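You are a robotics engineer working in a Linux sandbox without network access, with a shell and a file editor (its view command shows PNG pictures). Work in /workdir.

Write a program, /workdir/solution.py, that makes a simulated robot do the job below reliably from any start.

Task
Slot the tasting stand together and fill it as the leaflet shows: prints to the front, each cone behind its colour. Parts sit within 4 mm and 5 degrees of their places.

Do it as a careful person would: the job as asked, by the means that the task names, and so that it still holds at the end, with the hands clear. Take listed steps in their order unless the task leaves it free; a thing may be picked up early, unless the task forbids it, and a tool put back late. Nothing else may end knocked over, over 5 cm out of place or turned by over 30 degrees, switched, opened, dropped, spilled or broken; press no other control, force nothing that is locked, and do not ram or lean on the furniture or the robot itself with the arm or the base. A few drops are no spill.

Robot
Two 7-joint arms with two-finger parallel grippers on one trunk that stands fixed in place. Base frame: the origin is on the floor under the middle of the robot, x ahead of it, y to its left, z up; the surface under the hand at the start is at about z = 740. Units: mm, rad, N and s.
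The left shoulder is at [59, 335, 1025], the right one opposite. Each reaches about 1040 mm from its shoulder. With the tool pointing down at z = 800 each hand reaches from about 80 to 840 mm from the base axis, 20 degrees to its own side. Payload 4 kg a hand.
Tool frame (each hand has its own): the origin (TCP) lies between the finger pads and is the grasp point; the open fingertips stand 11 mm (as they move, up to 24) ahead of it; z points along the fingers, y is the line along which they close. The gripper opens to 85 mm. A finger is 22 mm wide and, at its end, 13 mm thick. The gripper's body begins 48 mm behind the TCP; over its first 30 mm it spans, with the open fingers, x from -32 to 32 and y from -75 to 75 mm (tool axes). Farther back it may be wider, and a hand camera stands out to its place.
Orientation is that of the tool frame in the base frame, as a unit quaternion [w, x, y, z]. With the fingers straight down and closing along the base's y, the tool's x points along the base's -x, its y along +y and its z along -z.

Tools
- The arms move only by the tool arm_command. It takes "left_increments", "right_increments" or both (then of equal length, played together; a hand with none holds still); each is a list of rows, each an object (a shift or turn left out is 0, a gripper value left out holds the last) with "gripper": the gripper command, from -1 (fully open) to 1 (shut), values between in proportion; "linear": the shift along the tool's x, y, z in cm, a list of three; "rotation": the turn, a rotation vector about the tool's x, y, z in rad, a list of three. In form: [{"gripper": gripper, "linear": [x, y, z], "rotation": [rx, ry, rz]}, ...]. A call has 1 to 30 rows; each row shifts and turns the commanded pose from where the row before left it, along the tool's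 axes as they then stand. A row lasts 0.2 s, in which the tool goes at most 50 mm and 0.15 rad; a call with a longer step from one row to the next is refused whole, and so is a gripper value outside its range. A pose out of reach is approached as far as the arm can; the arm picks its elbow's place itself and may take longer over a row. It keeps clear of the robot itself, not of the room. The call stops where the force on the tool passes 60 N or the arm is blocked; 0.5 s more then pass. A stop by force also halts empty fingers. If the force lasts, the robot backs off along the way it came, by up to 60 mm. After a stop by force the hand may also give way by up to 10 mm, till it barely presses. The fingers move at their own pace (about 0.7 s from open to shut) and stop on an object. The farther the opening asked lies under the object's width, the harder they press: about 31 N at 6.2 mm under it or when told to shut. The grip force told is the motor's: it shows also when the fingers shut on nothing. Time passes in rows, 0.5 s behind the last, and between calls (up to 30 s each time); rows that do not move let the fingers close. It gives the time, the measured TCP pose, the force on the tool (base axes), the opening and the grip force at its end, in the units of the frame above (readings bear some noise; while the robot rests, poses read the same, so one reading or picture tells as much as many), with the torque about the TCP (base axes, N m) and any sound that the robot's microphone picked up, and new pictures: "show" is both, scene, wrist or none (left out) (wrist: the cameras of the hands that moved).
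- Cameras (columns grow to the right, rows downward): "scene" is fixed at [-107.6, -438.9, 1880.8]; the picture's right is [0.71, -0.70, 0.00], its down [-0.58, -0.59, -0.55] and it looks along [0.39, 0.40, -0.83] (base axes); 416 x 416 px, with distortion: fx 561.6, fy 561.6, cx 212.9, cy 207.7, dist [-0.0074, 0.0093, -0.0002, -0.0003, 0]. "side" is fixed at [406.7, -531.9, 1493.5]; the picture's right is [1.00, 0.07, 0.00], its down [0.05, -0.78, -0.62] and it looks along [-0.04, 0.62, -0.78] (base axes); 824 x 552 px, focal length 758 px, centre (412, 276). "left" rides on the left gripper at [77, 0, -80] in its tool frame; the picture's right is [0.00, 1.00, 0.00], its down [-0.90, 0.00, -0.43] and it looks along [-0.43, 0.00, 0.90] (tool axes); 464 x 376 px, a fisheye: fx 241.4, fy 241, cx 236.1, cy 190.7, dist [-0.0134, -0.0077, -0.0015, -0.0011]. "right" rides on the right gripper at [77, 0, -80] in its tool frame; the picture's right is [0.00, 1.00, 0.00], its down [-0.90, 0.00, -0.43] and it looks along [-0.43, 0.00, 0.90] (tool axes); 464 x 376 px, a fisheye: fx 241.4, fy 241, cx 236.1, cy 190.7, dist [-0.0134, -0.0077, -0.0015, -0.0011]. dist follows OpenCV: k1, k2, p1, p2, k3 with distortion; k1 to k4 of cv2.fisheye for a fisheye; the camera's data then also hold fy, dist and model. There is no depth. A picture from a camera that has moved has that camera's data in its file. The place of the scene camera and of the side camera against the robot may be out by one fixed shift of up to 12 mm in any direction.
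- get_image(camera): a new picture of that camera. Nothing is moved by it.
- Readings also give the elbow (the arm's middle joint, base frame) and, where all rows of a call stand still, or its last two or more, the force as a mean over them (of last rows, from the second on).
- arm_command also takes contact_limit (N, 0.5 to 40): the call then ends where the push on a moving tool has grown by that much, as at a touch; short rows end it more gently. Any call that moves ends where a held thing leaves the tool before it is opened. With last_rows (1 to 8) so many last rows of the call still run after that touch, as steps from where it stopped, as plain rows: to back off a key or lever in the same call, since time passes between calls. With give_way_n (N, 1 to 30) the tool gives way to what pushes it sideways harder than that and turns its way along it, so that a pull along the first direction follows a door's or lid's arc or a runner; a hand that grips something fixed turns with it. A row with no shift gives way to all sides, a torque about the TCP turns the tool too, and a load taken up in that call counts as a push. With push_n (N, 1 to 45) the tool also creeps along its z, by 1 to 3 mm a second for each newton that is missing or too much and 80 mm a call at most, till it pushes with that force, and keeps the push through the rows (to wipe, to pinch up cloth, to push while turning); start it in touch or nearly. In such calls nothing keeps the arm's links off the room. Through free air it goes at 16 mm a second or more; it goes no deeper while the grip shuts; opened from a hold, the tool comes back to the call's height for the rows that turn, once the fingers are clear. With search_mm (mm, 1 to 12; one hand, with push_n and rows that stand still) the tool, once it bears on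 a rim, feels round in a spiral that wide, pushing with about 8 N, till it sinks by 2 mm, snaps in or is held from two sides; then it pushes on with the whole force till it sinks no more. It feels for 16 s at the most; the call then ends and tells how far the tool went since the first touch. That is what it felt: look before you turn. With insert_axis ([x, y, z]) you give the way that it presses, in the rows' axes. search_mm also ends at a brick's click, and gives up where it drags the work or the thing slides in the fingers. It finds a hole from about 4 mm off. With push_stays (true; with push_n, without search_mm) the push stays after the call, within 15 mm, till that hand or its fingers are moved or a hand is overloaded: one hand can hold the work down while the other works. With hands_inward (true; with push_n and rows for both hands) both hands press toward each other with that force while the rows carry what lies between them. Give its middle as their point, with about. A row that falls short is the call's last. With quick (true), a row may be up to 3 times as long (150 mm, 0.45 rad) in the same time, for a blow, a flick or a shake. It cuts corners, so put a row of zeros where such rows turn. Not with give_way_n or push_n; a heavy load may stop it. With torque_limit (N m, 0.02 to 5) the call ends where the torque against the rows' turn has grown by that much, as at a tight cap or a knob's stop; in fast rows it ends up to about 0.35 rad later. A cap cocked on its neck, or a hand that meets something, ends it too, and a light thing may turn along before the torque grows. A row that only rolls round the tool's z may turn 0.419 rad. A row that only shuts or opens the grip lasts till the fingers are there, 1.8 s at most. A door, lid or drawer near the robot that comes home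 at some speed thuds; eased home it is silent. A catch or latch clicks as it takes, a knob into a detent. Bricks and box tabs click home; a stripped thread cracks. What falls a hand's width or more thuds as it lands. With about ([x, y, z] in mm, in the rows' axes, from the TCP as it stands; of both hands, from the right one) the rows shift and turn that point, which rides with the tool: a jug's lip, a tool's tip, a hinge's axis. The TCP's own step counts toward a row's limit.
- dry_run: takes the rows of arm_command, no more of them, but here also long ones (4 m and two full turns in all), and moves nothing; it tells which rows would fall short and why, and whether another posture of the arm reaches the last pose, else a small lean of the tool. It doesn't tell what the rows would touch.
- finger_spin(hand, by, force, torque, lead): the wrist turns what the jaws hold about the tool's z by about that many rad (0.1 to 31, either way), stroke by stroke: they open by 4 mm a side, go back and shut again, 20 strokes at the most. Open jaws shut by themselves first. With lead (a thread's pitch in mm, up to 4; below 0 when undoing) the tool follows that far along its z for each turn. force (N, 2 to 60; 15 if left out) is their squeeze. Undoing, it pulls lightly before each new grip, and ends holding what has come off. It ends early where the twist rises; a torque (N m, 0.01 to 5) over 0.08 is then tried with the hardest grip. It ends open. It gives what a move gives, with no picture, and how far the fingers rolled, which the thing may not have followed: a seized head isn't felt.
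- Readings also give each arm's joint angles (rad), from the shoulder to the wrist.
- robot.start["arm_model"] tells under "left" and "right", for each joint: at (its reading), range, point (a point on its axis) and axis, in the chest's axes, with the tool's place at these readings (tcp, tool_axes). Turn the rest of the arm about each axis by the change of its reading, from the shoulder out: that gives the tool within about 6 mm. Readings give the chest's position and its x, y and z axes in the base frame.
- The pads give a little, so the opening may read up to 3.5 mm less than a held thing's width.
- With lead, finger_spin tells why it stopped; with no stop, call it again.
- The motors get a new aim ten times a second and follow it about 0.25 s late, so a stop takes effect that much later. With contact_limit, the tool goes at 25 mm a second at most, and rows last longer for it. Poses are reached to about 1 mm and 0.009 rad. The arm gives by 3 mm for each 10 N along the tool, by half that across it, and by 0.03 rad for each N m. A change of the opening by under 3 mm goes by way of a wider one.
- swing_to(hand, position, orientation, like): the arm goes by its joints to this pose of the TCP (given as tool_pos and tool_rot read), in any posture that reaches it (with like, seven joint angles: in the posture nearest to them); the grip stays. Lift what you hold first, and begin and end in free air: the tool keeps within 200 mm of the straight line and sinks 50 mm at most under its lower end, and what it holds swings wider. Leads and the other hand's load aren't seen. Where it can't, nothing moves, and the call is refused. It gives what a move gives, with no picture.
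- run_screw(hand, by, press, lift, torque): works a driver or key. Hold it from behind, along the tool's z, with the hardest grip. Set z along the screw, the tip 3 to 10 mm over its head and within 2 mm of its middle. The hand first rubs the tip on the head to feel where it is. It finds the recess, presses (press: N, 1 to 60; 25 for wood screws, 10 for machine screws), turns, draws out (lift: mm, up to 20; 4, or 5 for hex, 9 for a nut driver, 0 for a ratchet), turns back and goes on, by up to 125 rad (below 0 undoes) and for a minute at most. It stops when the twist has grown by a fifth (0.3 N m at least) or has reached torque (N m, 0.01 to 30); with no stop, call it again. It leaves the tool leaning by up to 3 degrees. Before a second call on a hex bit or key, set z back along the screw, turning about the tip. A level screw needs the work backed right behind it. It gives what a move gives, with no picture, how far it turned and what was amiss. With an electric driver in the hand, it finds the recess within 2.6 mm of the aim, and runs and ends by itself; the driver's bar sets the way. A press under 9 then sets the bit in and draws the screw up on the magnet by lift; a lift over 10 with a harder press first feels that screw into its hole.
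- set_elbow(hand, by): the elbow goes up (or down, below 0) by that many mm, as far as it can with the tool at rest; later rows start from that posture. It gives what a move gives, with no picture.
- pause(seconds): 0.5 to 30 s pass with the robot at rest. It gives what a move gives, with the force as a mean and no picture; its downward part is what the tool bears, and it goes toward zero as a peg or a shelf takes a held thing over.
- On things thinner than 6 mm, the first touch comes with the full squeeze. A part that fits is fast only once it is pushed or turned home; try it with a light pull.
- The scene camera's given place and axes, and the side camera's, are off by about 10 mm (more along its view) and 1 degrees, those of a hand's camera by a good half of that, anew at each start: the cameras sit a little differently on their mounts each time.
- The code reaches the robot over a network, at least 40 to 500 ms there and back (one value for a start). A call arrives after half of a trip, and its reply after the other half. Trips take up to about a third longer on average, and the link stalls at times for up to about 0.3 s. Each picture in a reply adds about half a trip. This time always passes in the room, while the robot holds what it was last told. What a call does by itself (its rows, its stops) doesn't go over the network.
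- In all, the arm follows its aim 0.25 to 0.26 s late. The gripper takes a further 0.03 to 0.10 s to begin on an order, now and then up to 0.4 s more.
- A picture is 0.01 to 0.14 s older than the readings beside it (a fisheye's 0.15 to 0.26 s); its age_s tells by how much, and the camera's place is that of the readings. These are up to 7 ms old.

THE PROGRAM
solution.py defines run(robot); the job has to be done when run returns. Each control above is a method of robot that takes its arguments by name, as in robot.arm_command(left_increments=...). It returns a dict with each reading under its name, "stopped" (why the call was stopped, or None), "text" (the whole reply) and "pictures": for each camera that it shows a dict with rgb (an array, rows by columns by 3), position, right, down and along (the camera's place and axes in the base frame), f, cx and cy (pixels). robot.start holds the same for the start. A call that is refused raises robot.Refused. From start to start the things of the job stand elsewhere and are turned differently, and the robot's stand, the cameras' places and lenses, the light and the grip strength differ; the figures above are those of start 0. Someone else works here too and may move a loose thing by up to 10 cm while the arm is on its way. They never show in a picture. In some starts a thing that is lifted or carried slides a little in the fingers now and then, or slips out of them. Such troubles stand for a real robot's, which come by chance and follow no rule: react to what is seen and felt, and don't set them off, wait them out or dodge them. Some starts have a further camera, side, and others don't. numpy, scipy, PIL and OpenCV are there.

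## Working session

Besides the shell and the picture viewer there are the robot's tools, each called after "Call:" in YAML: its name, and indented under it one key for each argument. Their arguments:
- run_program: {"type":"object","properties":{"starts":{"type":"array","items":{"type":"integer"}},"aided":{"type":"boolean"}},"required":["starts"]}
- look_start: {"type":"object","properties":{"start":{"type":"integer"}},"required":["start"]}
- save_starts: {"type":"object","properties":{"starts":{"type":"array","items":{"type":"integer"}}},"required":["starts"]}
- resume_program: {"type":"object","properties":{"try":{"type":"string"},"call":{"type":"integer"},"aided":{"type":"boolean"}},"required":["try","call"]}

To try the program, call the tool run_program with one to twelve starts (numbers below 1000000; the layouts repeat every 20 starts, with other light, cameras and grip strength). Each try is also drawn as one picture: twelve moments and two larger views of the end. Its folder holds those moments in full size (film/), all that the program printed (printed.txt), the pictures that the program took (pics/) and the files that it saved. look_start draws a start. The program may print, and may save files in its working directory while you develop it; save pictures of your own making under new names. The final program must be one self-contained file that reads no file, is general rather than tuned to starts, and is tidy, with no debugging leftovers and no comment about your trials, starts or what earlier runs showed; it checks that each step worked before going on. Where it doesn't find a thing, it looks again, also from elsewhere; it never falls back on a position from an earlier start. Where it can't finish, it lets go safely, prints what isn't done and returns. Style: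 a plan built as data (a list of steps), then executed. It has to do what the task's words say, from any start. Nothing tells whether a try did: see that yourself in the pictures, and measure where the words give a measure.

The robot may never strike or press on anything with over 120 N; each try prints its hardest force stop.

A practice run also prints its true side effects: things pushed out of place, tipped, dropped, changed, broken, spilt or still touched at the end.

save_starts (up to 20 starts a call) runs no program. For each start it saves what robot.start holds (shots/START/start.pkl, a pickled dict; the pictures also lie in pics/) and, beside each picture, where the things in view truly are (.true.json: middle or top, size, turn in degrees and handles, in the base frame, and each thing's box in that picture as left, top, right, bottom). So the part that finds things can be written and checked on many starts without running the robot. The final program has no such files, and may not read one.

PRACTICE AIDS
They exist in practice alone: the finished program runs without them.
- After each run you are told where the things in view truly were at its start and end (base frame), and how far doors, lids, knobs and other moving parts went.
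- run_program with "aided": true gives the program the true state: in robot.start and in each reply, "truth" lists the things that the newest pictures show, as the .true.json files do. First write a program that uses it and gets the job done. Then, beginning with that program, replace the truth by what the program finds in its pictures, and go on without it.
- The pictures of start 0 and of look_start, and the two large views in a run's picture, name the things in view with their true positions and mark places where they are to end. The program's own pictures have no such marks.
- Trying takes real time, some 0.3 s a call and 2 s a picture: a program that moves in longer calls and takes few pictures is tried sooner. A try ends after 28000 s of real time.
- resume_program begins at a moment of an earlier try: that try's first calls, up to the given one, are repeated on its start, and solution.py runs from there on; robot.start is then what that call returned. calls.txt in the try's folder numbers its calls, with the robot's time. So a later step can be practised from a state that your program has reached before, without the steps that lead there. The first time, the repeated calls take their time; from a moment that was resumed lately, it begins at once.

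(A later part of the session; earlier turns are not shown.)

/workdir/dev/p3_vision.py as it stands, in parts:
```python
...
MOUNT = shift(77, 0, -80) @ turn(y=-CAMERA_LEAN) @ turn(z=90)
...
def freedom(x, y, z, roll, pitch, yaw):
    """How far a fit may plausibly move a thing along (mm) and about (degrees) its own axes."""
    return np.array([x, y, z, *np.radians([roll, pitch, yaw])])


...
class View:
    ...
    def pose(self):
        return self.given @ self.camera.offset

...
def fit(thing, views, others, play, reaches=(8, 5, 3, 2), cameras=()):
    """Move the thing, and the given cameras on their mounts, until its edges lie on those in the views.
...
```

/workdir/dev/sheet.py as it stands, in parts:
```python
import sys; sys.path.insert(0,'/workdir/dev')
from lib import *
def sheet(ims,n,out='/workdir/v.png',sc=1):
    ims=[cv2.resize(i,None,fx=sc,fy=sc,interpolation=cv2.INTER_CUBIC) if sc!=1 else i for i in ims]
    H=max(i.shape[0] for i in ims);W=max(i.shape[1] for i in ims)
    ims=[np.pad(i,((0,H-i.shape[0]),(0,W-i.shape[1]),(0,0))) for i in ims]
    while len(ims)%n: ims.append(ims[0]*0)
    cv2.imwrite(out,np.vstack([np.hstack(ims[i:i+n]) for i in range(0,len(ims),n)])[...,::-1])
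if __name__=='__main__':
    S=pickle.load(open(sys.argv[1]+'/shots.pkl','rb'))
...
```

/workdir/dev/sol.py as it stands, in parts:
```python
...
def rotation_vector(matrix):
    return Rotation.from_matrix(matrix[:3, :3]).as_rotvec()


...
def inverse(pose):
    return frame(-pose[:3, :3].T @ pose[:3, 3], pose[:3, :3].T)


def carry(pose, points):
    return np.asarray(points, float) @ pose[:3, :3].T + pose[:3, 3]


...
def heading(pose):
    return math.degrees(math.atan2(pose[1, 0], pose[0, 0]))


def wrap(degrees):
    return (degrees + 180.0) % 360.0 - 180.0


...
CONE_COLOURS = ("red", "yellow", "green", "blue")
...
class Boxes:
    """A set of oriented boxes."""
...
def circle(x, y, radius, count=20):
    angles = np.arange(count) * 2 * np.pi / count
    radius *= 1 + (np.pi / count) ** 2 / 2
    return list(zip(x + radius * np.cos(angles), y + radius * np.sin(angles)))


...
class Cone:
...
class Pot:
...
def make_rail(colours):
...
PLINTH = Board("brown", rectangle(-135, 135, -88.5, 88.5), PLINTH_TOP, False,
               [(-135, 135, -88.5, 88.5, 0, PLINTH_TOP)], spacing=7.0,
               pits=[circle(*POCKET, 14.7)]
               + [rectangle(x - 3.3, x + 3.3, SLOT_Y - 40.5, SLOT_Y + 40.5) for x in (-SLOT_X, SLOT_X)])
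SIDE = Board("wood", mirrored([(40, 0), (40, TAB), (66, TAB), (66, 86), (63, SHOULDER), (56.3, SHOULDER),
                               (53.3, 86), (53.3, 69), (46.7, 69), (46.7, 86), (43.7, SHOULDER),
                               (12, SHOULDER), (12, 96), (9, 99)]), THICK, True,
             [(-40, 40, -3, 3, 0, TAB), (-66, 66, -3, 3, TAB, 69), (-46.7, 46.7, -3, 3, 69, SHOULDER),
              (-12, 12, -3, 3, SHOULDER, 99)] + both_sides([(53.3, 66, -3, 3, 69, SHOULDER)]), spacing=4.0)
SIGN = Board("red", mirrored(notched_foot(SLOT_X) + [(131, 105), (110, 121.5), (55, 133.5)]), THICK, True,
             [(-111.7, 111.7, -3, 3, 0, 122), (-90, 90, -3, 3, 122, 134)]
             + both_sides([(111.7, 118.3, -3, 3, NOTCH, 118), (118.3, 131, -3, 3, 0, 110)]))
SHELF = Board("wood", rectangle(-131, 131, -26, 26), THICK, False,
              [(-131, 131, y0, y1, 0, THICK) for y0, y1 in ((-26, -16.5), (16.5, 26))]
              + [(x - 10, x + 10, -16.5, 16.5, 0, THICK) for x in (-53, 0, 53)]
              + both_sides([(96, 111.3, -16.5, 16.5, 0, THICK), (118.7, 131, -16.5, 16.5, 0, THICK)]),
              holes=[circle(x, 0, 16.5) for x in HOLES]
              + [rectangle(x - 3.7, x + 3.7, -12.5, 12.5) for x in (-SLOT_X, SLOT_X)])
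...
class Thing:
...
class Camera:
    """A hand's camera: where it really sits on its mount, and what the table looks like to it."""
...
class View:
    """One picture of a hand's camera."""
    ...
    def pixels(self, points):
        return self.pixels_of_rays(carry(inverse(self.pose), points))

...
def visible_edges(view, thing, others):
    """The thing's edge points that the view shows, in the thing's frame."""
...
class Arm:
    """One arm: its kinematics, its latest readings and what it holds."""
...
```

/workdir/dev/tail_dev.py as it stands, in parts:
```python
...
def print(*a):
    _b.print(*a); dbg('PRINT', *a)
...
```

```bash
cd /workdir; for s in 7 9 11 16 18 19; do echo == $s; grep -E "^END|search|fit#[0-3] " runs/009_start$s/log.txt | grep -v -E "rack|rest|side board|rail" | cut -c1-230; done
```

```text
== 7
  search brown 0.72 [516.0 8.0 740.0|88.0 t0.0] 0.5s
  fit#0 plinth [0, 1] [518.9 13.0 740.6|88.0 t0.0] d [ 5.1 -2.7  0.6  0.  -0.   0. ] 0.14/186 0.66/173
  search ink 0.63 [644.9 13.0 740.0|-90.0 t0.0] 0.2s
  fit#1 plinth [2, 3, 4, 5, 6, 7, 8, 9] [516.4 12.0 739.7|-91.9 t0.0] d [ 1.1 -2.5 -0.9  0.   0.   0.1] 0.97/192 1.00/169 0.96/186 0.98/173 0.97/204 1.00/198 0.99/192 1.00/196
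  search red 0.77 [588.0 348.0 740.0|-100.0 t0.0] 3.2s
  fit#2 sign board [0, 1, 2, 3, 4, 5, 6, 7, 8, 9] [587.4 350.8 746.4|-98.5 t0.1] d [-2.6 -1.1  0.4  0.1 -0.1  1.5] 0.93/56 0.92/49 0.58/59 0.00/0 0.91/35 0.82/17 0.82/57 0.00/0 0.89/35 0.89/18
  search wood 0.85 [316.0 296.0 740.0|81.0 t0.0] 0.7s
  fit#3 cone shelf [0, 1, 2, 3, 4, 5, 6, 7, 8, 9] [314.7 298.2 754.3|81.3 t0.2] d [ 2.   1.6  0.3  0.  -0.2  0.3] 0.98/212 0.82/153 0.74/31 0.00/0 0.59/37 0.52/69 1.00/12 0.00/0 0.72/57 0.79/73
  search red 1.12 [460.0 -224.0 740.0|0.0 t0.0] 0.8s
  search yellow 0.67 [308.0 -232.0 740.0|0.0 t0.0] 1.0s
  search green 1.04 [536.0 -212.0 740.0|0.0 t0.0] 1.2s
  search blue 0.71 [384.0 -224.0 740.0|0.0 t0.0] 1.1s
  search picks 1.13 [306.0 -1.0 740.0|0.0 t0.0] 10.8s
END plinth [516.4 12.0 739.7|-91.9 t0.0]
END leaflet [644.9 13.0 740.0|-90.0 t0.0]
END sign board [587.4 350.8 746.4|-98.5 t0.1]
END cone shelf [314.7 298.2 754.3|81.3 t0.2]
END red cone [460.4 -223.0 755.6|0.0 t0.1]
END yellow cone [309.1 -235.1 755.4|0.0 t0.2]
END green cone [536.2 -216.2 755.6|0.0 t0.3]
END blue cone [384.6 -229.1 755.3|-0.0 t0.1]
END carrier [422.6 -225.8 740.0|-175.3 t0.0]
END toothpick pot [306.3 -1.8 741.1|0.0 t0.2]
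END mount left [ 1.65  0.75 -5.94 -5.87 10.96  3.36] [198.8  194.84 193.08]
END mount right [-1.85 -4.02  2.41 -3.27  3.7   2.19] [193.79 202.01 203.03]
END real 139s cpu 23s
== 9
  search brown 0.68 [480.0 8.0 740.0|164.0 t0.0] 0.9s
  fit#0 plinth [0, 1] [477.3 10.5 739.7|165.1 t0.0] d [ 3.3 -1.6 -0.3 -0.  -0.   1.1] 0.39/173 0.45/163
  search ink 0.52 [655.3 14.5 740.0|-90.0 t0.0] 0.3s
  fit#1 plinth [2, 3, 4, 5, 6, 7, 8, 9] [477.3 4.1 740.0|-15.2 t0.0] d [ 1.6 -6.2  0.3 -0.  -0.  -0.3] 0.98/199 0.97/179 0.97/191 1.00/179 0.99/204 1.00/169 0.97/198 0.58/173
  search red 0.89 [592.0 296.0 740.0|-80.0 t0.0] 3.6s
  fit#2 sign board [0, 1, 2, 3, 4, 5, 6, 7, 8, 9] [588.7 293.4 746.5|-80.0 t0.2] d [ 2.  -3.7  0.5  0.2 -0.1  0. ] 0.71/52 0.90/60 0.20/25 0.00/0 0.84/31 1.00/36 0.32/28 0.00/0 0.83/30 0.38/37
  search wood 0.87 [316.0 296.0 740.0|96.0 t0.0] 0.6s
  fit#3 cone shelf [0, 1, 2, 3, 4, 5, 6, 7, 8, 9] [313.6 298.3 754.3|97.5 t0.1] d [ 2.5  2.2  0.3 -0.  -0.1  1.5] 0.82/153 0.96/206 0.88/82 0.00/1 0.57/102 0.66/80 0.84/87 0.00/0 0.53/58 0.42/80
  search red 1.14 [464.0 -212.0 740.0|0.0 t0.0] 0.8s
  search yellow 0.77 [312.0 -188.0 740.0|0.0 t0.0] 1.1s
  search green 0.97 [536.0 -216.0 740.0|0.0 t0.0] 1.1s
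  search blue 0.99 [388.0 -196.0 740.0|0.0 t0.0] 1.1s
  search picks 1.16 [432.0 -361.0 740.0|0.0 t0.0] 11.9s
END plinth [477.3 4.1 740.0|-15.2 t0.0]
END leaflet [655.3 14.5 740.0|-90.0 t0.0]
END sign board [588.7 293.4 746.5|-80.0 t0.2]
END cone shelf [313.6 298.3 754.3|97.5 t0.1]
END red cone [464.1 -211.3 756.5|-0.0 t0.1]
END yellow cone [313.2 -191.4 755.5|0.0 t0.3]
END green cone [539.3 -221.2 756.0|0.0 t0.3]
END blue cone [388.7 -201.2 756.5|0.0 t0.3]
END carrier [426.3 -206.3 740.0|172.5 t0.0]
END toothpick pot [432.2 -360.0 741.3|-0.0 t0.1]
END mount left [-2.95 -2.3   0.94  2.34 -6.51  5.38] [190.8  192.16 188.6 ]
END mount right [ 3.18  0.99 -1.56 -0.08  3.6  12.71] [191.28 195.12 190.47]
END real 134s cpu 24s
== 11
  search brown 0.66 [400.0 -88.0 740.0|148.0 t0.0] 0.5s
  fit#0 plinth [0, 1] [407.6 -88.8 739.5|147.4 t0.1] d [-6.9 -3.4 -0.5 -0.   0.1 -0.6] 0.20/204 0.52/204
  search ink 0.35 [573.6 -68.8 740.0|-86.0 t0.0] 0.2s
  fit#1 plinth [2, 3, 4, 5, 6, 7, 8, 9] [414.7 -79.3 739.5|145.5 t0.1] d [ -0.8 -11.8   0.   -0.   -0.1  -1.8] 0.99/204 1.00/179 1.00/194 1.00/180 0.97/183 0.89/101 0.90/144 0.99/138
  search red 0.76 [520.0 228.0 740.0|-100.0 t0.0] 3.9s
  fit#2 sign board [0, 1, 2, 3, 4, 5, 6, 7, 8, 9] [521.1 232.6 746.2|-99.4 t0.4] d [-4.7  0.3  0.2  0.4  0.   0.6] 0.59/54 0.65/71 0.82/49 0.00/0 0.84/31 0.89/27 0.84/31 0.00/0 0.91/32 0.92/26
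  search wood 0.64 [272.0 248.0 740.0|93.0 t0.0] 0.6s
  fit#3 cone shelf [0, 1, 2, 3, 4, 5, 6, 7, 8, 9] [271.7 250.7 754.3|94.2 t0.1] d [2.7 0.2 0.3 0.  0.1 1.2] 0.60/161 0.67/212 0.94/65 0.00/0 0.45/121 0.48/31 0.57/21 0.00/0 0.00/0 0.50/26
  search red 1.02 [436.0 -280.0 740.0|0.0 t0.0] 0.9s
  search yellow 0.89 [288.0 -280.0 740.0|0.0 t0.0] 1.1s
  search green 0.91 [512.0 -280.0 740.0|0.0 t0.0] 1.1s
  search blue 0.90 [364.0 -280.0 740.0|0.0 t0.0] 1.1s
  search picks 0.97 [393.0 -412.0 740.0|0.0 t0.0] 10.8s
END plinth [414.7 -79.3 739.5|145.5 t0.1]
END sign board [521.1 232.6 746.2|-99.4 t0.4]
END cone shelf [271.7 250.7 754.3|94.2 t0.1]
END red cone [438.1 -284.6 755.8|-0.0 t0.2]
END yellow cone [286.0 -283.4 755.3|-0.0 t0.1]
END green cone [513.9 -284.9 755.5|0.0 t0.4]
END blue cone [362.1 -284.3 755.7|-0.0 t0.1]
END carrier [400.0 -284.3 740.0|179.6 t0.0]
END toothpick pot [396.7 -414.9 739.7|-0.0 t0.0]
END mount left [  7.96   1.09   7.93   2.12 -11.22  -1.69] [207.21 192.59 167.16]
END mount right [ 2.83 15.21  7.09 -5.56  2.53 13.94] [216.9  197.52 168.41]
END real 149s cpu 25s
== 16
  search brown 0.52 [592.0 -12.0 740.0|148.0 t0.0] 0.6s
  fit#0 plinth [0, 1] [591.5 -12.5 739.9|149.5 t0.1] d [ 0.2  0.7 -0.1 -0.1  0.   1.5] 0.48/140 0.35/162
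  search ink 0.18 [681.5 -108.5 740.0|-98.0 t0.0] 0.2s
  fit#1 plinth [2, 3, 4, 5, 6, 7, 8, 9] [593.6 -20.0 739.5|-32.2 t0.0] d [ 5.6 -5.4 -0.3 -0.   0.  -1.7] 0.98/197 1.00/178 1.00/198 0.99/167 0.96/198 1.00/174 0.99/191 1.00/165
  search red 0.49 [700.0 304.0 740.0|-88.0 t0.0] 3.3s
  search wood 0.62 [476.0 284.0 740.0|90.0 t0.0] 0.7s
  fit#2 cone shelf [0, 1, 2, 3, 4, 5, 6, 7, 8, 9] [476.5 293.2 753.8|90.0 t0.2] d [ 9.2 -0.5 -0.2 -0.1  0.1 -0. ] 0.56/212 0.57/169 0.85/112 0.00/0 0.86/147 0.64/59 0.86/91 0.00/0 0.58/121 0.60/48
  search red 1.07 [620.0 -244.0 740.0|0.0 t0.0] 1.0s
  fit#3 red cone [0, 1, 2, 3, 4, 5, 6, 7, 8, 9] [622.7 -245.6 755.5|-0.0 t0.2] d [ 2.7 -1.6  0.   0.2 -0.1 -0. ] 0.68/47 0.38/32 0.83/78 1.00/3 0.85/53 0.00/0 0.77/52 0.00/0 0.90/29 0.00/0
  search yellow 0.78 [468.0 -240.0 740.0|0.0 t0.0] 1.1s
  search green 0.77 [696.0 -240.0 740.0|0.0 t0.0] 1.1s
  search blue 1.02 [544.0 -244.0 740.0|0.0 t0.0] 1.2s
  search picks 0.99 [441.0 -343.0 740.0|0.0 t0.0] 8.6s
END plinth [593.6 -20.0 739.5|-32.2 t0.0]
END cone shelf [476.5 293.2 753.8|90.0 t0.2]
END red cone [622.7 -245.6 755.5|-0.0 t0.2]
END yellow cone [470.8 -243.2 755.6|-0.0 t0.2]
END green cone [698.6 -246.3 755.2|0.0 t0.1]
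END blue cone [546.9 -244.8 755.5|-0.0 t0.3]
END carrier [584.7 -245.0 740.0|179.2 t0.0]
END toothpick pot [444.0 -343.3 739.9|0.0 t0.0]
END mount left [-3.78  2.22 -6.26 -2.42 -4.   11.83] [193.59 195.19 193.13]
END mount right [  1.93   8.01   9.16  -1.18 -11.32   3.48] [202.7  207.93 198.88]
END real 141s cpu 21s
== 18
  search brown 0.75 [452.0 28.0 740.0|80.0 t0.0] 0.7s
  fit#0 plinth [0, 1] [454.4 26.6 738.9|82.1 t0.1] d [-1.  -2.7 -1.1  0.  -0.1  2.1] 0.77/195 0.17/193
  search ink 0.62 [600.4 6.6 740.0|-90.0 t0.0] 0.2s
  fit#1 plinth [2, 3, 4, 5, 6, 7, 8, 9] [457.9 31.1 740.3|81.7 t0.1] d [ 5.  -2.8  1.3  0.1  0.  -0.4] 1.00/191 1.00/164 0.98/179 1.00/185 1.00/203 0.76/167 0.74/192 0.98/187
  search red 0.88 [540.0 340.0 740.0|-100.0 t0.0] 3.6s
  fit#2 sign board [0, 1, 2, 3, 4, 5, 6, 7, 8, 9] [539.2 339.5 746.7|-98.4 t0.1] d [ 0.6 -0.7  0.7  0.  -0.   1.6] 0.96/76 0.72/46 0.66/59 0.00/0 0.95/37 0.93/30 0.95/44 0.00/0 0.24/37 0.91/32
  search wood 0.81 [296.0 328.0 740.0|75.0 t0.0] 0.6s
  fit#3 cone shelf [0, 1, 2, 3, 4, 5, 6, 7, 8, 9] [295.1 331.3 754.2|75.1 t0.2] d [ 2.9  1.7  0.2 -0.  -0.2  0.1] 0.93/212 0.38/128 0.45/56 0.00/0 0.70/86 0.66/64 0.00/9 0.00/0 0.63/109 0.81/67
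  search red 1.17 [412.0 -200.0 740.0|0.0 t0.0] 1.0s
  search yellow 0.66 [264.0 -184.0 740.0|0.0 t0.0] 1.2s
  search green 0.98 [488.0 -200.0 740.0|0.0 t0.0] 1.1s
  search blue 0.94 [336.0 -188.0 740.0|0.0 t0.0] 1.1s
  search picks 1.09 [234.0 35.0 740.0|0.0 t0.0] 10.9s
END plinth [457.9 31.1 740.3|81.7 t0.1]
END leaflet [600.4 6.6 740.0|-90.0 t0.0]
END sign board [539.2 339.5 746.7|-98.4 t0.1]
END cone shelf [295.1 331.3 754.2|75.1 t0.2]
END red cone [411.4 -200.4 755.8|-0.0 t0.3]
END yellow cone [259.7 -189.5 755.3|-0.0 t0.3]
END green cone [487.5 -205.3 755.7|0.0 t0.2]
END blue cone [335.4 -195.0 755.1|-0.0 t0.4]
END carrier [373.5 -197.5 740.0|176.0 t0.0]
END toothpick pot [238.9 33.5 740.4|-0.0 t0.3]
END mount left [  5.17   1.47  -3.62 -11.11   1.79   3.99] [174.62 168.23 162.2 ]
END mount right [-4.56 -1.19 -3.2  -0.35  1.31 -1.36] [200.69 199.15 185.96]
END real 118s cpu 24s
== 19
  search brown 0.73 [536.0 -24.0 740.0|88.0 t0.0] 0.5s
  fit#0 plinth [0, 1] [537.5 -22.8 739.2|90.4 t0.0] d [ 1.3 -1.5 -0.8  0.   0.   2.4] 0.60/164 0.46/177
  search ink 0.37 [699.5 -22.8 740.0|-90.0 t0.0] 0.2s
  fit#1 plinth [2, 3, 4, 5, 6, 7, 8, 9] [537.9 -20.3 740.1|-90.0 t0.0] d [-2.5  0.4  1.   0.  -0.  -0.4] 1.00/193 0.93/161 1.00/185 1.00/191 1.00/203 0.93/153 1.00/183 1.00/171
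  search red 0.65 [620.0 320.0 740.0|-92.0 t0.0] 3.4s
  fit#2 sign board [0, 1, 2, 3, 4, 5, 6, 7, 8, 9] [620.5 323.6 746.5|-91.1 t0.2] d [-3.6  0.3  0.5  0.1 -0.2  0.9] 0.27/15 0.91/33 0.71/49 0.00/0 0.84/31 0.95/19 0.98/41 0.00/0 0.63/30 1.00/10
  search wood 0.78 [364.0 296.0 740.0|84.0 t0.0] 0.7s
  fit#3 cone shelf [0, 1, 2, 3, 4, 5, 6, 7, 8, 9] [362.1 298.5 754.3|85.2 t0.1] d [ 2.3  2.2  0.3 -0.   0.1  1.2] 0.67/166 0.97/206 0.72/43 0.00/0 0.61/80 0.52/62 0.50/4 0.00/0 0.48/69 0.35/49
  search red 1.12 [524.0 -276.0 740.0|0.0 t0.0] 1.0s
  search yellow 0.74 [372.0 -264.0 740.0|0.0 t0.0] 1.1s
  search green 0.93 [600.0 -272.0 740.0|0.0 t0.0] 1.1s
  search blue 0.97 [448.0 -268.0 740.0|0.0 t0.0] 1.1s
  search picks 1.20 [654.0 -193.0 740.0|0.0 t0.0] 11.2s
END plinth [537.9 -20.3 740.1|-90.0 t0.0]
END sign board [620.5 323.6 746.5|-91.1 t0.2]
END cone shelf [362.1 298.5 754.3|85.2 t0.1]
END red cone [523.5 -272.2 756.6|0.0 t0.2]
END yellow cone [371.3 -264.9 756.0|-0.0 t0.1]
END green cone [599.5 -275.2 756.3|-0.0 t0.2]
END blue cone [447.2 -268.6 756.1|-0.0 t0.2]
END carrier [485.4 -270.2 740.0|177.4 t0.0]
END toothpick pot [654.1 -192.4 741.3|0.0 t0.1]
END mount left [ 4.58 -0.02 -7.04  0.24  0.27 -1.9 ] [178.69 169.74 157.19]
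END mount right [-1.52  4.21 -2.2  -4.6   7.15 11.3 ] [188.27 186.34 181.92]
END real 122s cpu 24s
```

```bash
cd /workdir/dev; cat sheet.py; cat > ov.py <<'EOF'
"""overlay: python3 ov.py RUN FIT [views...]  -> v.png (crop round the thing, zoomed)"""
import sys,pickle,glob
sys.path.insert(0,'/workdir/dev')
from sol import *
from sheet import sheet
def shape_of(name):
    if 'side' in name: return SIDE
    if 'rail' in name: return make_rail(CONE_COLOURS)
    if 'sign' in name: return SIGN
    if name=='cone shelf': return SHELF
    if name=='plinth': return PLINTH
    if 'pot' in name: return Pot()
    if name.endswith('cone'): return Cone(name.split()[0])
def rundir(r):
    g=sorted(glob.glob('/workdir/runs/%s*'%r)); return g[0]
def load_view(run,i,offset=None):
    d=pickle.load(open('%s/views/%03d.pkl'%(run,i),'rb'))
    c=Camera(); c.offset=d['offset'] if offset is None else offset; c.white=d['white']
    v=View(c,d['pic']); v.robot=Boxes(*d['robot']); v.id=i; v.things=d['things']; v.hand=d['hand']; return v
def draw(v,items,others,Z=3,crop=True,size=640,pad=25):
    im=cv2.resize(np.clip(v.rgb,0,255).astype(np.uint8),None,fx=Z,fy=Z,interpolation=cv2.INTER_CUBIC)
    allp=[]
    for thing,col in items:
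        e=visible_edges(v,thing,others)
        if not len(e[0]): continue
        p=v.pixels(carry(thing.pose,e[0])); allp.append(p)
        for x,y in p: cv2.circle(im,(int((x+.5)*Z*4-2),int((y+.5)*Z*4-2)),5,col,-1,cv2.LINE_AA,2)
    if crop and allp:
        p=np.vstack(allp); a=np.maximum(p.min(0)-pad,0)*Z; b=(p.max(0)+pad)*Z
        im=im[int(a[1]):int(b[1]),int(a[0]):int(b[0])]
    s=size/max(im.shape[:2]); im=cv2.resize(im,None,fx=s,fy=s,interpolation=cv2.INTER_AREA if s<1 else cv2.INTER_CUBIC)
    out=np.zeros((size,size,3),np.uint8); out[:im.shape[0],:im.shape[1]]=im
    cv2.putText(out,str(v.id),(5,20),0,0.7,(255,0,255),2)
    return out
def save(ims,n=None):
    n=n or min(len(ims),3 if len(ims)!=4 else 2)
    while len(ims)%n: ims.append(np.zeros_like(ims[0]))
    S=np.vstack([np.hstack(ims[i:i+n]) for i in range(0,len(ims),n)])
    cv2.imwrite('/workdir/v.png',S[...,::-1])
if __name__=='__main__':
    run=rundir(sys.argv[1]); F=pickle.load(open(run+'/fits.pkl','rb')); ims=[]
    for spec in sys.argv[2:]:
        if spec[0]=='v':   # a whole view with all things
            v=load_view(run,int(spec[1:])); ims.append(draw(v,[],None,crop=False)); continue
        k,*vs=spec.split(':')
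        name,ids,p0,p1,oth,play,offs=F[int(k)]
        for i,off in zip(ids,offs):
            if vs and str(i) not in vs[0].split(','): continue
            v=load_view(run,i,off)
            ims.append(draw(v,[(Thing(name,shape_of(name),p1),(0,255,255))],Boxes(*oth)))
    save(ims)
EOF
python3 ov.py 009_start11 1:6,7,8,9
```

```text
import sys; sys.path.insert(0,'/workdir/dev')
from lib import *
def sheet(ims,n,out='/workdir/v.png',sc=1):
    ims=[cv2.resize(i,None,fx=sc,fy=sc,interpolation=cv2.INTER_CUBIC) if sc!=1 else i for i in ims]
    H=max(i.shape[0] for i in ims);W=max(i.shape[1] for i in ims)
    ims=[np.pad(i,((0,H-i.shape[0]),(0,W-i.shape[1]),(0,0))) for i in ims]
    while len(ims)%n: ims.append(ims[0]*0)
    cv2.imwrite(out,np.vstack([np.hstack(ims[i:i+n]) for i in range(0,len(ims),n)])[...,::-1])
if __name__=='__main__':
    S=pickle.load(open(sys.argv[1]+'/shots.pkl','rb'))
    sheet([S[int(i)]['pic']['rgb'] for i in sys.argv[4:]],int(sys.argv[2]),sc=float(sys.argv[3]))
```

View /workdir/v.png

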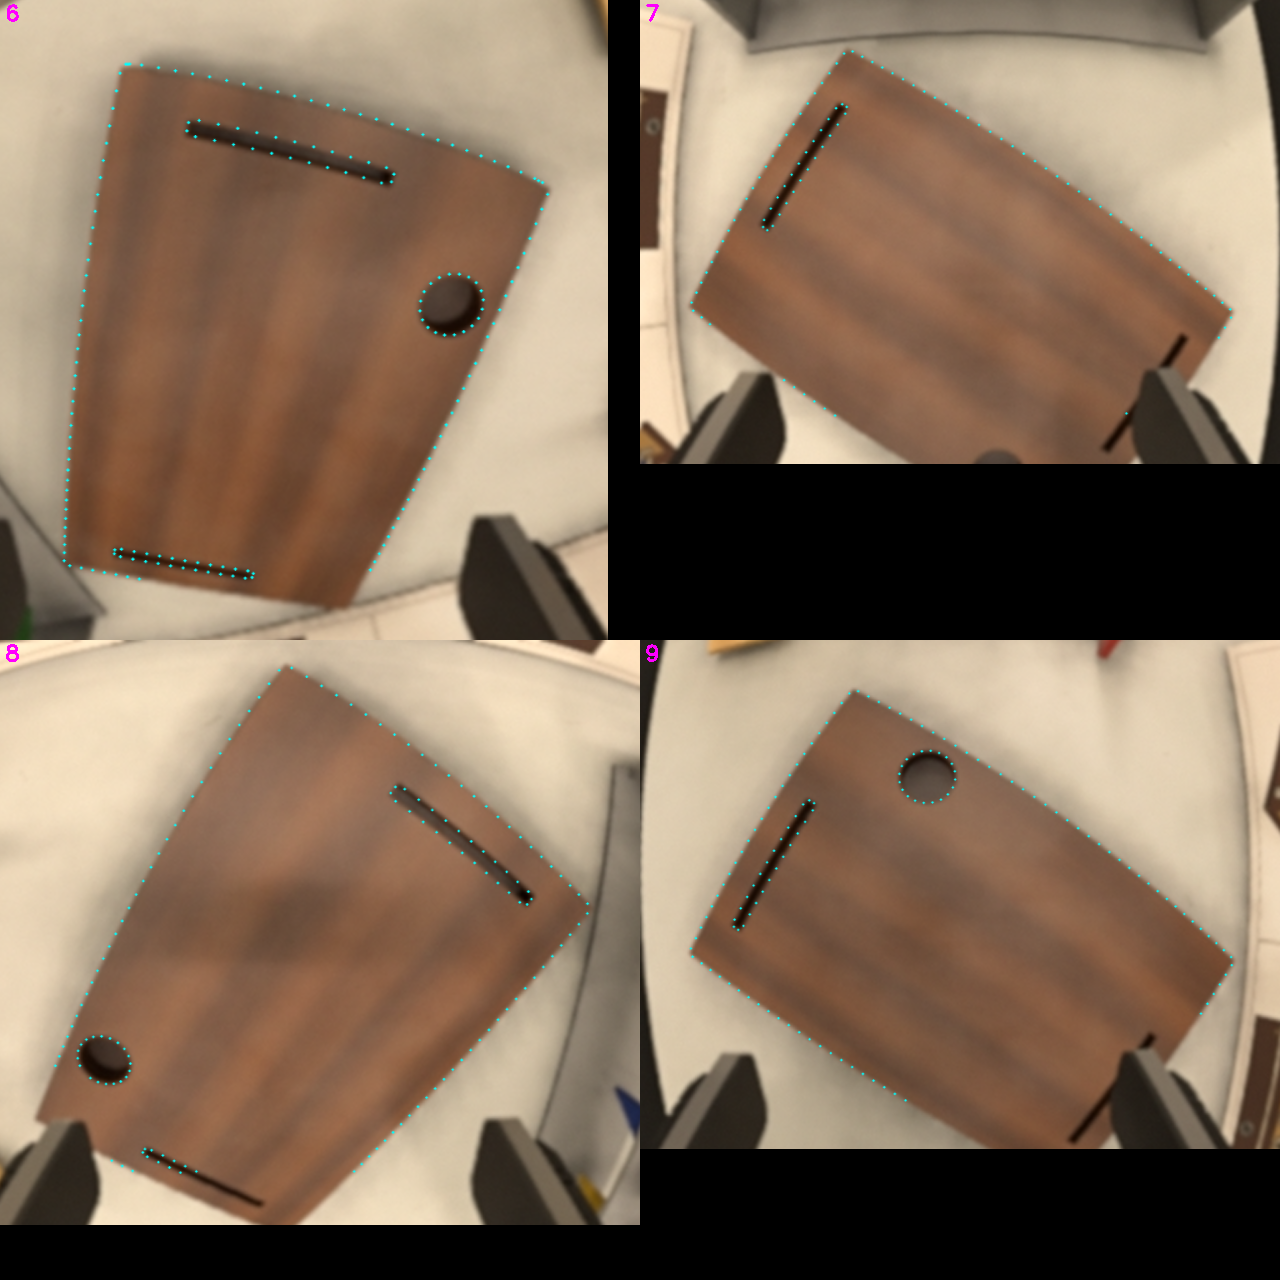

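```bash
cd /workdir/dev; cat > resid.py <<'EOF'
from ov import *
run=rundir(sys.argv[1]); F=pickle.load(open(run+'/fits.pkl','rb'))
name,ids,p0,p1,oth,play,offs=F[int(sys.argv[2])]
np.set_printoptions(suppress=True,precision=2,linewidth=200)
for i,off in zip(ids,offs):
    v=load_view(run,i,off); t=Thing(name,shape_of(name),p1)
    s=fit(t,[v],Boxes(*oth),freedom(5,5,5,.01,.01,2),(3,2,1.5))
    print(i,v.hand,(t.pose[:3,3]-p1[:3,3]),'%.2f'%wrap(heading(t.pose)-heading(p1)),s, v.lens.get('age_s'))
EOF
for r in 009_start9 009_start18 009_start11; do python3 resid.py $r 1; grep -E "^#|^look" ../runs/$r/log.txt | cut -c1-200 | tail -14; done
```

```text
2 left [-0.09 -0.1  -0.17] -0.08 [(0.9849246231155779, 199)] 0.167
3 left [-0.28  0.86 -0.09] 0.00 [(1.0, 178)] 0.162
4 left [-0.    0.3   0.18] -0.10 [(0.9738219895287958, 191)] 0.154
5 left [ 0.12  0.38 -0.  ] 0.02 [(1.0, 179)] 0.168
6 right [ 0.35 -0.2  -0.17] -0.01 [(0.9901960784313726, 204)] 0.186
7 right [-0.04 -0.27  0.03] 0.02 [(1.0, 169)] 0.195
8 right [ 0.35 -0.21  0.26] -0.00 [(0.9646464646464646, 198)] 0.177
9 right [ 1.41 -0.53  0.16] -0.07 [(1.0, 171)] 0.181
#16 36s arm_c l 16  [478.6, 3.0, 918.1] F [0.5, -0.1, 0.4] T [-0.02, 0.01, -0.02] w 85.4 0.1 q [1.1, 0.8, 0.7, 1.2, -0.2, 1.4, -2.1] 
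look 5 left [478.3 3.2 917.4|90.2 t15.0]
#18 40s arm_c l 17  [360.7, 400.1, 1091.0] F [-0.6, 0.6, 0.0] T [0.01, 0.01, -0.01] w 85.4 0.1 q [0.7, -0.0, 0.9, 1.7, 0.0, 1.4, -1.4] 
#19 43s swing l 0  [361.0, 400.5, 1091.5] F [-0.6, -0.6, -0.2] T [-0.01, 0.01, -0.03] w 85.4 0.0 q [0.3, -0.0, 0.5, 1.7, 0.0, 1.4, -1.4] 
#20 50s arm_c r 30  [386.1, -136.2, 987.0] F [0.0, -0.9, -0.1] T [0.0, 0.05, 0.01] w 85.3 0.1 q [-0.1, 0.5, -1.0, 1.7, 0.4, 1.3, -0.1] 
#21 55s arm_c r 19  [400.8, 10.6, 929.0] F [-0.5, 0.2, -0.3] T [0.0, 0.0, 0.03] w 85.3 0.0 q [0.1, 0.9, -1.3, 1.7, 1.0, 1.3, 1.5] 
look 6 right [401.0 9.8 929.6|179.9 t9.8]
#23 62s arm_c r 30  [459.8, 28.2, 919.4] F [0.3, -0.2, -0.5] T [-0.04, 0.02, -0.02] w 85.3 0.1 q [0.6, 0.7, -0.4, 1.4, 0.5, 1.1, -1.8] 
#24 64s arm_c r 10  [475.9, 32.2, 915.8] F [0.6, -0.2, 0.8] T [0.01, 0.01, -0.01] w 85.3 0.1 q [0.8, 0.9, -0.1, 1.0, 0.3, 1.6, -2.5] 
look 7 right [476.3 31.6 916.4|-89.9 t20.3]
#26 68s arm_c r 17  [523.1, 10.7, 909.9] F [-0.1, 0.0, -0.2] T [0.03, -0.03, 0.0] w 85.3 0.0 q [0.3, 0.9, -0.6, 1.1, 0.4, 1.4, -0.9] 
look 8 right [523.2 10.2 910.8|-0.1 t5.2]
#28 72s arm_c r 16  [476.9, 5.4, 915.6] F [-0.6, 0.4, 0.3] T [0.0, 0.01, 0.01] w 85.3 0.0 q [-0.1, 0.8, -1.1, 1.6, 0.7, 1.0, 0.4] 
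look 9 right [477.7 4.3 916.4|90.0 t15.0]
2 left [ 0.34 -0.01 -0.24] -0.01 [(1.0, 191)] 0.181
3 left [0.11 0.27 0.03] -0.02 [(1.0, 165)] 0.16
4 left [0.2  0.1  0.06] -0.01 [(0.9833333333333333, 180)] 0.176
5 left [0.14 0.05 0.09] 0.01 [(1.0, 186)] 0.156
6 right [-0.   -0.17  0.13] -0.00 [(0.995049504950495, 202)] 0.236
7 right [-0.28 -1.15  0.6 ] -0.08 [(1.0, 170)] 0.231
8 right [ 0.15 -1.31  0.77] 0.38 [(0.9791666666666666, 192)] 0.247
9 right [-0.42 -0.04  0.47] -0.05 [(0.9893048128342246, 187)] 0.24
#15 35s arm_c l 16  [454.7, 19.3, 917.4] F [-0.4, -0.3, 0.3] T [-0.03, 0.0, 0.01] w 85.1 0.0 q [1.1, 0.8, 0.7, 1.3, -0.2, 1.3, -2.1] 
look 5 left [455.0 19.6 916.8|89.9 t15.0]
#17 39s arm_c l 17  [360.9, 400.8, 1090.8] F [0.3, 0.4, 0.1] T [0.0, -0.04, 0.0] w 85.1 0.0 q [0.7, -0.0, 1.0, 1.7, 0.0, 1.4, -1.4] 
#18 43s swing l 0  [360.8, 400.6, 1090.7] F [-0.2, -0.8, -0.3] T [0.03, 0.02, -0.02] w 85.1 0.2 q [0.3, -0.0, 0.5, 1.7, 0.0, 1.4, -1.3] 
#19 50s arm_c r 30  [376.9, -91.4, 981.1] F [-0.4, 0.4, 0.3] T [-0.03, -0.03, 0.05] w 85.5 0.0 q [0.3, 0.4, -0.5, 1.6, 0.2, 1.3, 0.0] 
#20 54s arm_c r 16  [384.2, 51.1, 929.4] F [-0.3, -0.9, 0.7] T [-0.01, 0.04, 0.0] w 85.5 0.1 q [0.5, 0.7, -0.9, 1.5, 0.7, 1.2, 1.3] 
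look 6 right [384.1 50.7 930.4|159.8 t9.9]
#22 61s arm_c r 30  [444.2, 50.0, 917.6] F [0.8, -0.1, -0.9] T [0.0, 0.0, 0.04] w 85.5 0.0 q [1.0, 0.7, 0.1, 1.3, 0.2, 1.2, -1.9] 
#23 63s arm_c r 7  [455.4, 49.2, 915.4] F [-0.8, 0.2, -0.1] T [-0.01, 0.0, -0.02] w 85.5 0.1 q  
look 7 right [454.8 48.9 916.3|-90.0 t20.1]
#25 68s arm_c r 17  [499.0, 26.7, 909.2] F [0.5, -0.3, 0.4] T [-0.01, -0.04, 0.05] w 85.5 0.1 q [0.5, 0.8, -0.3, 1.1, 0.1, 1.3, -0.8] 
look 8 right [498.9 26.3 910.2|0.4 t5.1]
#27 72s arm_c r 16  [455.5, 20.1, 915.1] F [0.5, -0.8, -0.7] T [0.0, 0.03, 0.0] w 85.5 0.0 q [0.1, 0.7, -0.8, 1.6, 0.3, 0.9, 0.6] 
look 9 right [455.2 19.7 915.8|89.6 t15.2]
2 left [-0.33  0.16  0.28] -0.03 [(0.9852941176470589, 204)] 0.194
3 left [-0.15  0.21 -0.02] -0.01 [(1.0, 179)] 0.197
4 left [ 0.05  0.11 -0.05] -0.04 [(1.0, 194)] 0.202
5 left [-0.16  0.1  -0.23] 0.01 [(1.0, 180)] 0.215
6 right [ 0.43 -0.5  -0.15] -0.01 [(0.988950276243094, 181)] 0.234
7 right [ 0.35 -0.46  0.  ] 0.09 [(1.0, 101)] 0.225
8 right [ 0.58 -0.49  0.16] 0.02 [(1.0, 145)] 0.207
9 right [ 0.25 -0.13 -0.2 ] 0.03 [(0.9635036496350365, 137)] 0.203
#17 45s arm_c l 16  [406.8, -95.8, 918.0] F [-0.1, 0.6, -0.6] T [0.02, 0.01, 0.0] w 85.2 0.2 q [1.3, 0.9, 0.8, 1.0, -0.4, 1.5, -2.2] 
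look 5 left [406.8 -95.7 917.3|90.1 t14.8]
#19 52s arm_c l 25  [359.9, 399.7, 1091.9] F [-0.1, -0.2, 1.0] T [-0.03, 0.0, 0.0] w 85.2 0.0 q [1.1, -0.1, 1.2, 1.7, 0.1, 1.4, -1.5] 
#20 56s swing l 0  [359.6, 399.6, 1092.2] F [-0.4, 0.1, 0.0] T [-0.03, 0.01, 0.01] w 85.2 0.1 q [-0.0, -0.0, 0.2, 1.7, 0.0, 1.4, -1.3] 
#21 63s arm_c r 30  [351.8, -170.6, 982.8] F [0.2, 0.1, -0.3] T [-0.06, 0.05, 0.03] w 85.1 0.0 q [0.4, 0.2, -0.2, 1.8, 0.1, 1.2, 0.3] 
#22 67s arm_c r 16  [344.9, -63.0, 931.6] F [0.7, -0.2, -0.3] T [-0.01, 0.02, 0.02] w 85.1 0.1 q [0.5, 0.3, -0.5, 1.9, 0.4, 0.9, 1.6] 
look 6 right [339.2 -61.1 927.7|159.8 t10.0]
#24 74s arm_c r 30  [402.4, -69.3, 921.7] F [0.4, -0.8, 0.0] T [0.01, 0.03, 0.01] w 85.1 0.0 q [1.1, 0.5, 0.4, 1.7, 0.1, 1.0, -1.8] 
#25 76s arm_c r 7  [411.2, -69.3, 920.1] F [-0.2, -0.6, 0.1] T [-0.02, 0.04, -0.01] w 85.1 0.1 q  
look 7 right [411.8 -77.7 920.1|-90.1 t20.0]
#27 80s arm_c r 17  [454.4, -81.1, 909.9] F [0.2, 0.0, 0.0] T [-0.03, 0.02, 0.0] w 85.1 0.1 q [0.5, 0.6, 0.0, 1.6, -0.1, 1.1, -0.5] 
look 8 right [462.0 -81.4 906.4|-0.2 t5.4]
#29 84s arm_c r 16  [400.3, -96.3, 920.2] F [1.0, -0.8, -0.2] T [0.0, 0.01, 0.01] w 85.1 0.0 q [0.0, 0.4, -0.5, 1.9, -0.1, 0.7, 1.1] 
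look 9 right [400.5 -88.6 919.3|90.1 t15.1]
```

```bash
cd /workdir/dev; cat > mounts.py <<'EOF'
from ov import *
np.set_printoptions(suppress=True,precision=1,linewidth=200)
for s in range(20):
    st=pickle.load(open(f'/workdir/shots/{s}/start.pkl','rb'))
    out=[]
    for h in ('left','right'):
        a=Arm(h,st); p=st['pictures'][h]; v=View(a.camera,p)
        m=inverse(a.tool)@v.given; r=np.degrees(rotation_vector(inverse(MOUNT)@m))
        out.append('%s %s f%.0f %s'%(m[:3,3],r,p['f'],p['rgb'].shape[:2]))
    print(s,*out)
print([k for k in p if k!='rgb']); print(st['text'][:1500]); print(list(st))
EOF
python3 mounts.py
```

```text
0 [ 76.9  -0.2 -79.3] [-0.   0.1  0.1] f241 (376, 464) [ 76.8   0.4 -80.8] [0.  0.2 0. ] f241 (376, 464)
1 [ 77.3  -0.  -79.5] [-0.1 -0.   0.1] f241 (376, 464) [ 76.7   0.3 -80.5] [-0.   0.   0.1] f241 (376, 464)
2 [ 73.4   0.  -71.5] [ 0.1 -0.1 -0.1] f241 (376, 464) [ 76.5  -0.9 -80.9] [ 0.2 -0.1 -0. ] f241 (376, 464)
3 [ 77.3  -0.3 -79.6] [ 0.1  0.1 -0.1] f241 (376, 464) [ 74.8   0.5 -77. ] [ 0.1  0.1 -0.1] f241 (376, 464)
4 [ 77.    0.1 -79.4] [-0.1  0.   0. ] f241 (376, 464) [ 76.4  -0.4 -81.1] [ 0.   0.1 -0.1] f241 (376, 464)
5 [ 76.6   0.1 -79.2] [-0. -0. -0.] f241 (376, 464) [ 77.6   0.2 -80.9] [ 0.  -0.1 -0. ] f241 (376, 464)
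6 [ 76.9  -0.1 -79.5] [ 0.  -0.   0.1] f241 (376, 464) [ 76.7   0.4 -80.8] [ 0.  -0.   0.1] f241 (376, 464)
7 [ 76.9  -0.3 -79.4] [0.  0.  0.1] f241 (376, 464) [ 77.2   0.3 -80.5] [0.  0.1 0.1] f241 (376, 464)
8 [ 77.1   0.2 -79.5] [-0.   0.1 -0.1] f241 (376, 464) [ 77.   -0.5 -80.5] [-0.   0.1 -0.1] f241 (376, 464)
9 [ 77.1  -0.1 -79.3] [ 0.  -0.1  0. ] f241 (376, 464) [ 76.3  -0.6 -80.5] [ 0. -0.  0.] f241 (376, 464)
10 [ 76.8  -0.2 -79.6] [0.  0.1 0. ] f241 (376, 464) [ 76.7  -0.3 -80.9] [0. 0. 0.] f241 (376, 464)
11 [ 77.   -0.3 -79.5] [-0.   0.1  0. ] f241 (376, 464) [ 83.7  -0.4 -77.3] [0.  0.  0.1] f241 (376, 464)
12 [ 77.    0.3 -79.4] [0.1 0.1 0. ] f241 (376, 464) [ 77.3  -0.5 -80.8] [ 0.1  0.1 -0. ] f241 (376, 464)
13 [ 77.5  -0.2 -79.4] [ 0.1 -0.  -0. ] f241 (376, 464) [ 76.5  -0.1 -80.6] [ 0.1 -0.   0. ] f241 (376, 464)
14 [ 76.9   0.  -79.3] [ 0. -0. -0.] f241 (376, 464) [ 77.    0.4 -80.7] [ 0.1 -0.   0. ] f241 (376, 464)
15 [ 76.7  -0.2 -79.8] [ 0.  -0.1 -0.1] f241 (376, 464) [ 76.9  -0.4 -80.6] [-0. -0. -0.] f241 (376, 464)
16 [ 76.8  -0.1 -79.5] [ 0.  -0.  -0.1] f241 (376, 464) [ 77.6  -0.3 -80. ] [ 0.1  0.  -0. ] f241 (376, 464)
17 [ 77.3  -0.4 -79.4] [ 0.1  0.1 -0. ] f241 (376, 464) [ 76.5   0.5 -80.6] [ 0.1  0.1 -0. ] f241 (376, 464)
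18 [ 76.8   0.2 -79.4] [ 0.   0.1 -0. ] f241 (376, 464) [ 77.1  -0.5 -80.6] [ 0.   0.1 -0. ] f241 (376, 464)
19 [ 76.9   0.3 -79.4] [-0.1 -0.  -0.1] f241 (376, 464) [ 77.3  -0.7 -80.8] [-0. -0. -0.] f241 (376, 464)
['position', 'right', 'down', 'along', 'f', 'cx', 'cy', 'fy', 'dist', 'model', 'age_s']
time_s: 0.0
left_tool_pos: [425.6, 173.9, 1098.3]
left_tool_rot: [0.0, 0.0, 1.0, 0.0]
left_force: [-0.7, 0.1, -0.2]
left_torque: [-0.02, -0.01, -0.01]
left_grip_width: 85.1
left_grasp_force: 0.0
left_joint angles: [-0.005, 0.243, -0.532, 1.447, 0.122, 1.485, 2.616]
left_elbow: [156.6, 336.0, 1433.3]
right_tool_pos: [486.7, -242.3, 1062.7]
right_tool_rot: [0.001, 0.0, 1.0, 0.0]
right_force: [0.9, 0.3, -0.8]
right_torque: [-0.02, 0.0, -0.03]
right_grip_width: 85.1
right_grasp_force: 0.0
right_joint angles: [-0.496, 0.536, -1.171, 1.417, 0.492, 1.504, 2.489]
right_elbow: [240.3, -440.3, 1386.0]
chest position: [-0.1, 0.0, 1024.8]
chest axes: [[1.0, 0.0004, 0.0], [-0.0004, 1.0, 0.0], [0.0, 0.0, 1.0]]
['stopped', 'text', 'time_s', 'left_tool_pos', 'left_tool_rot', 'left_force', 'left_torque', 'left_grip_width', 'left_grasp_force', 'left_joint angles', 'left_elbow', 'right_tool_pos', 'right_tool_rot', 'right_force', 'right_torque', 'right_grip_width', 'right_grasp_force', 'right_joint angles', 'right_elbow', 'chest position', 'chest axes', 'pictures', 'arm_model']
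```

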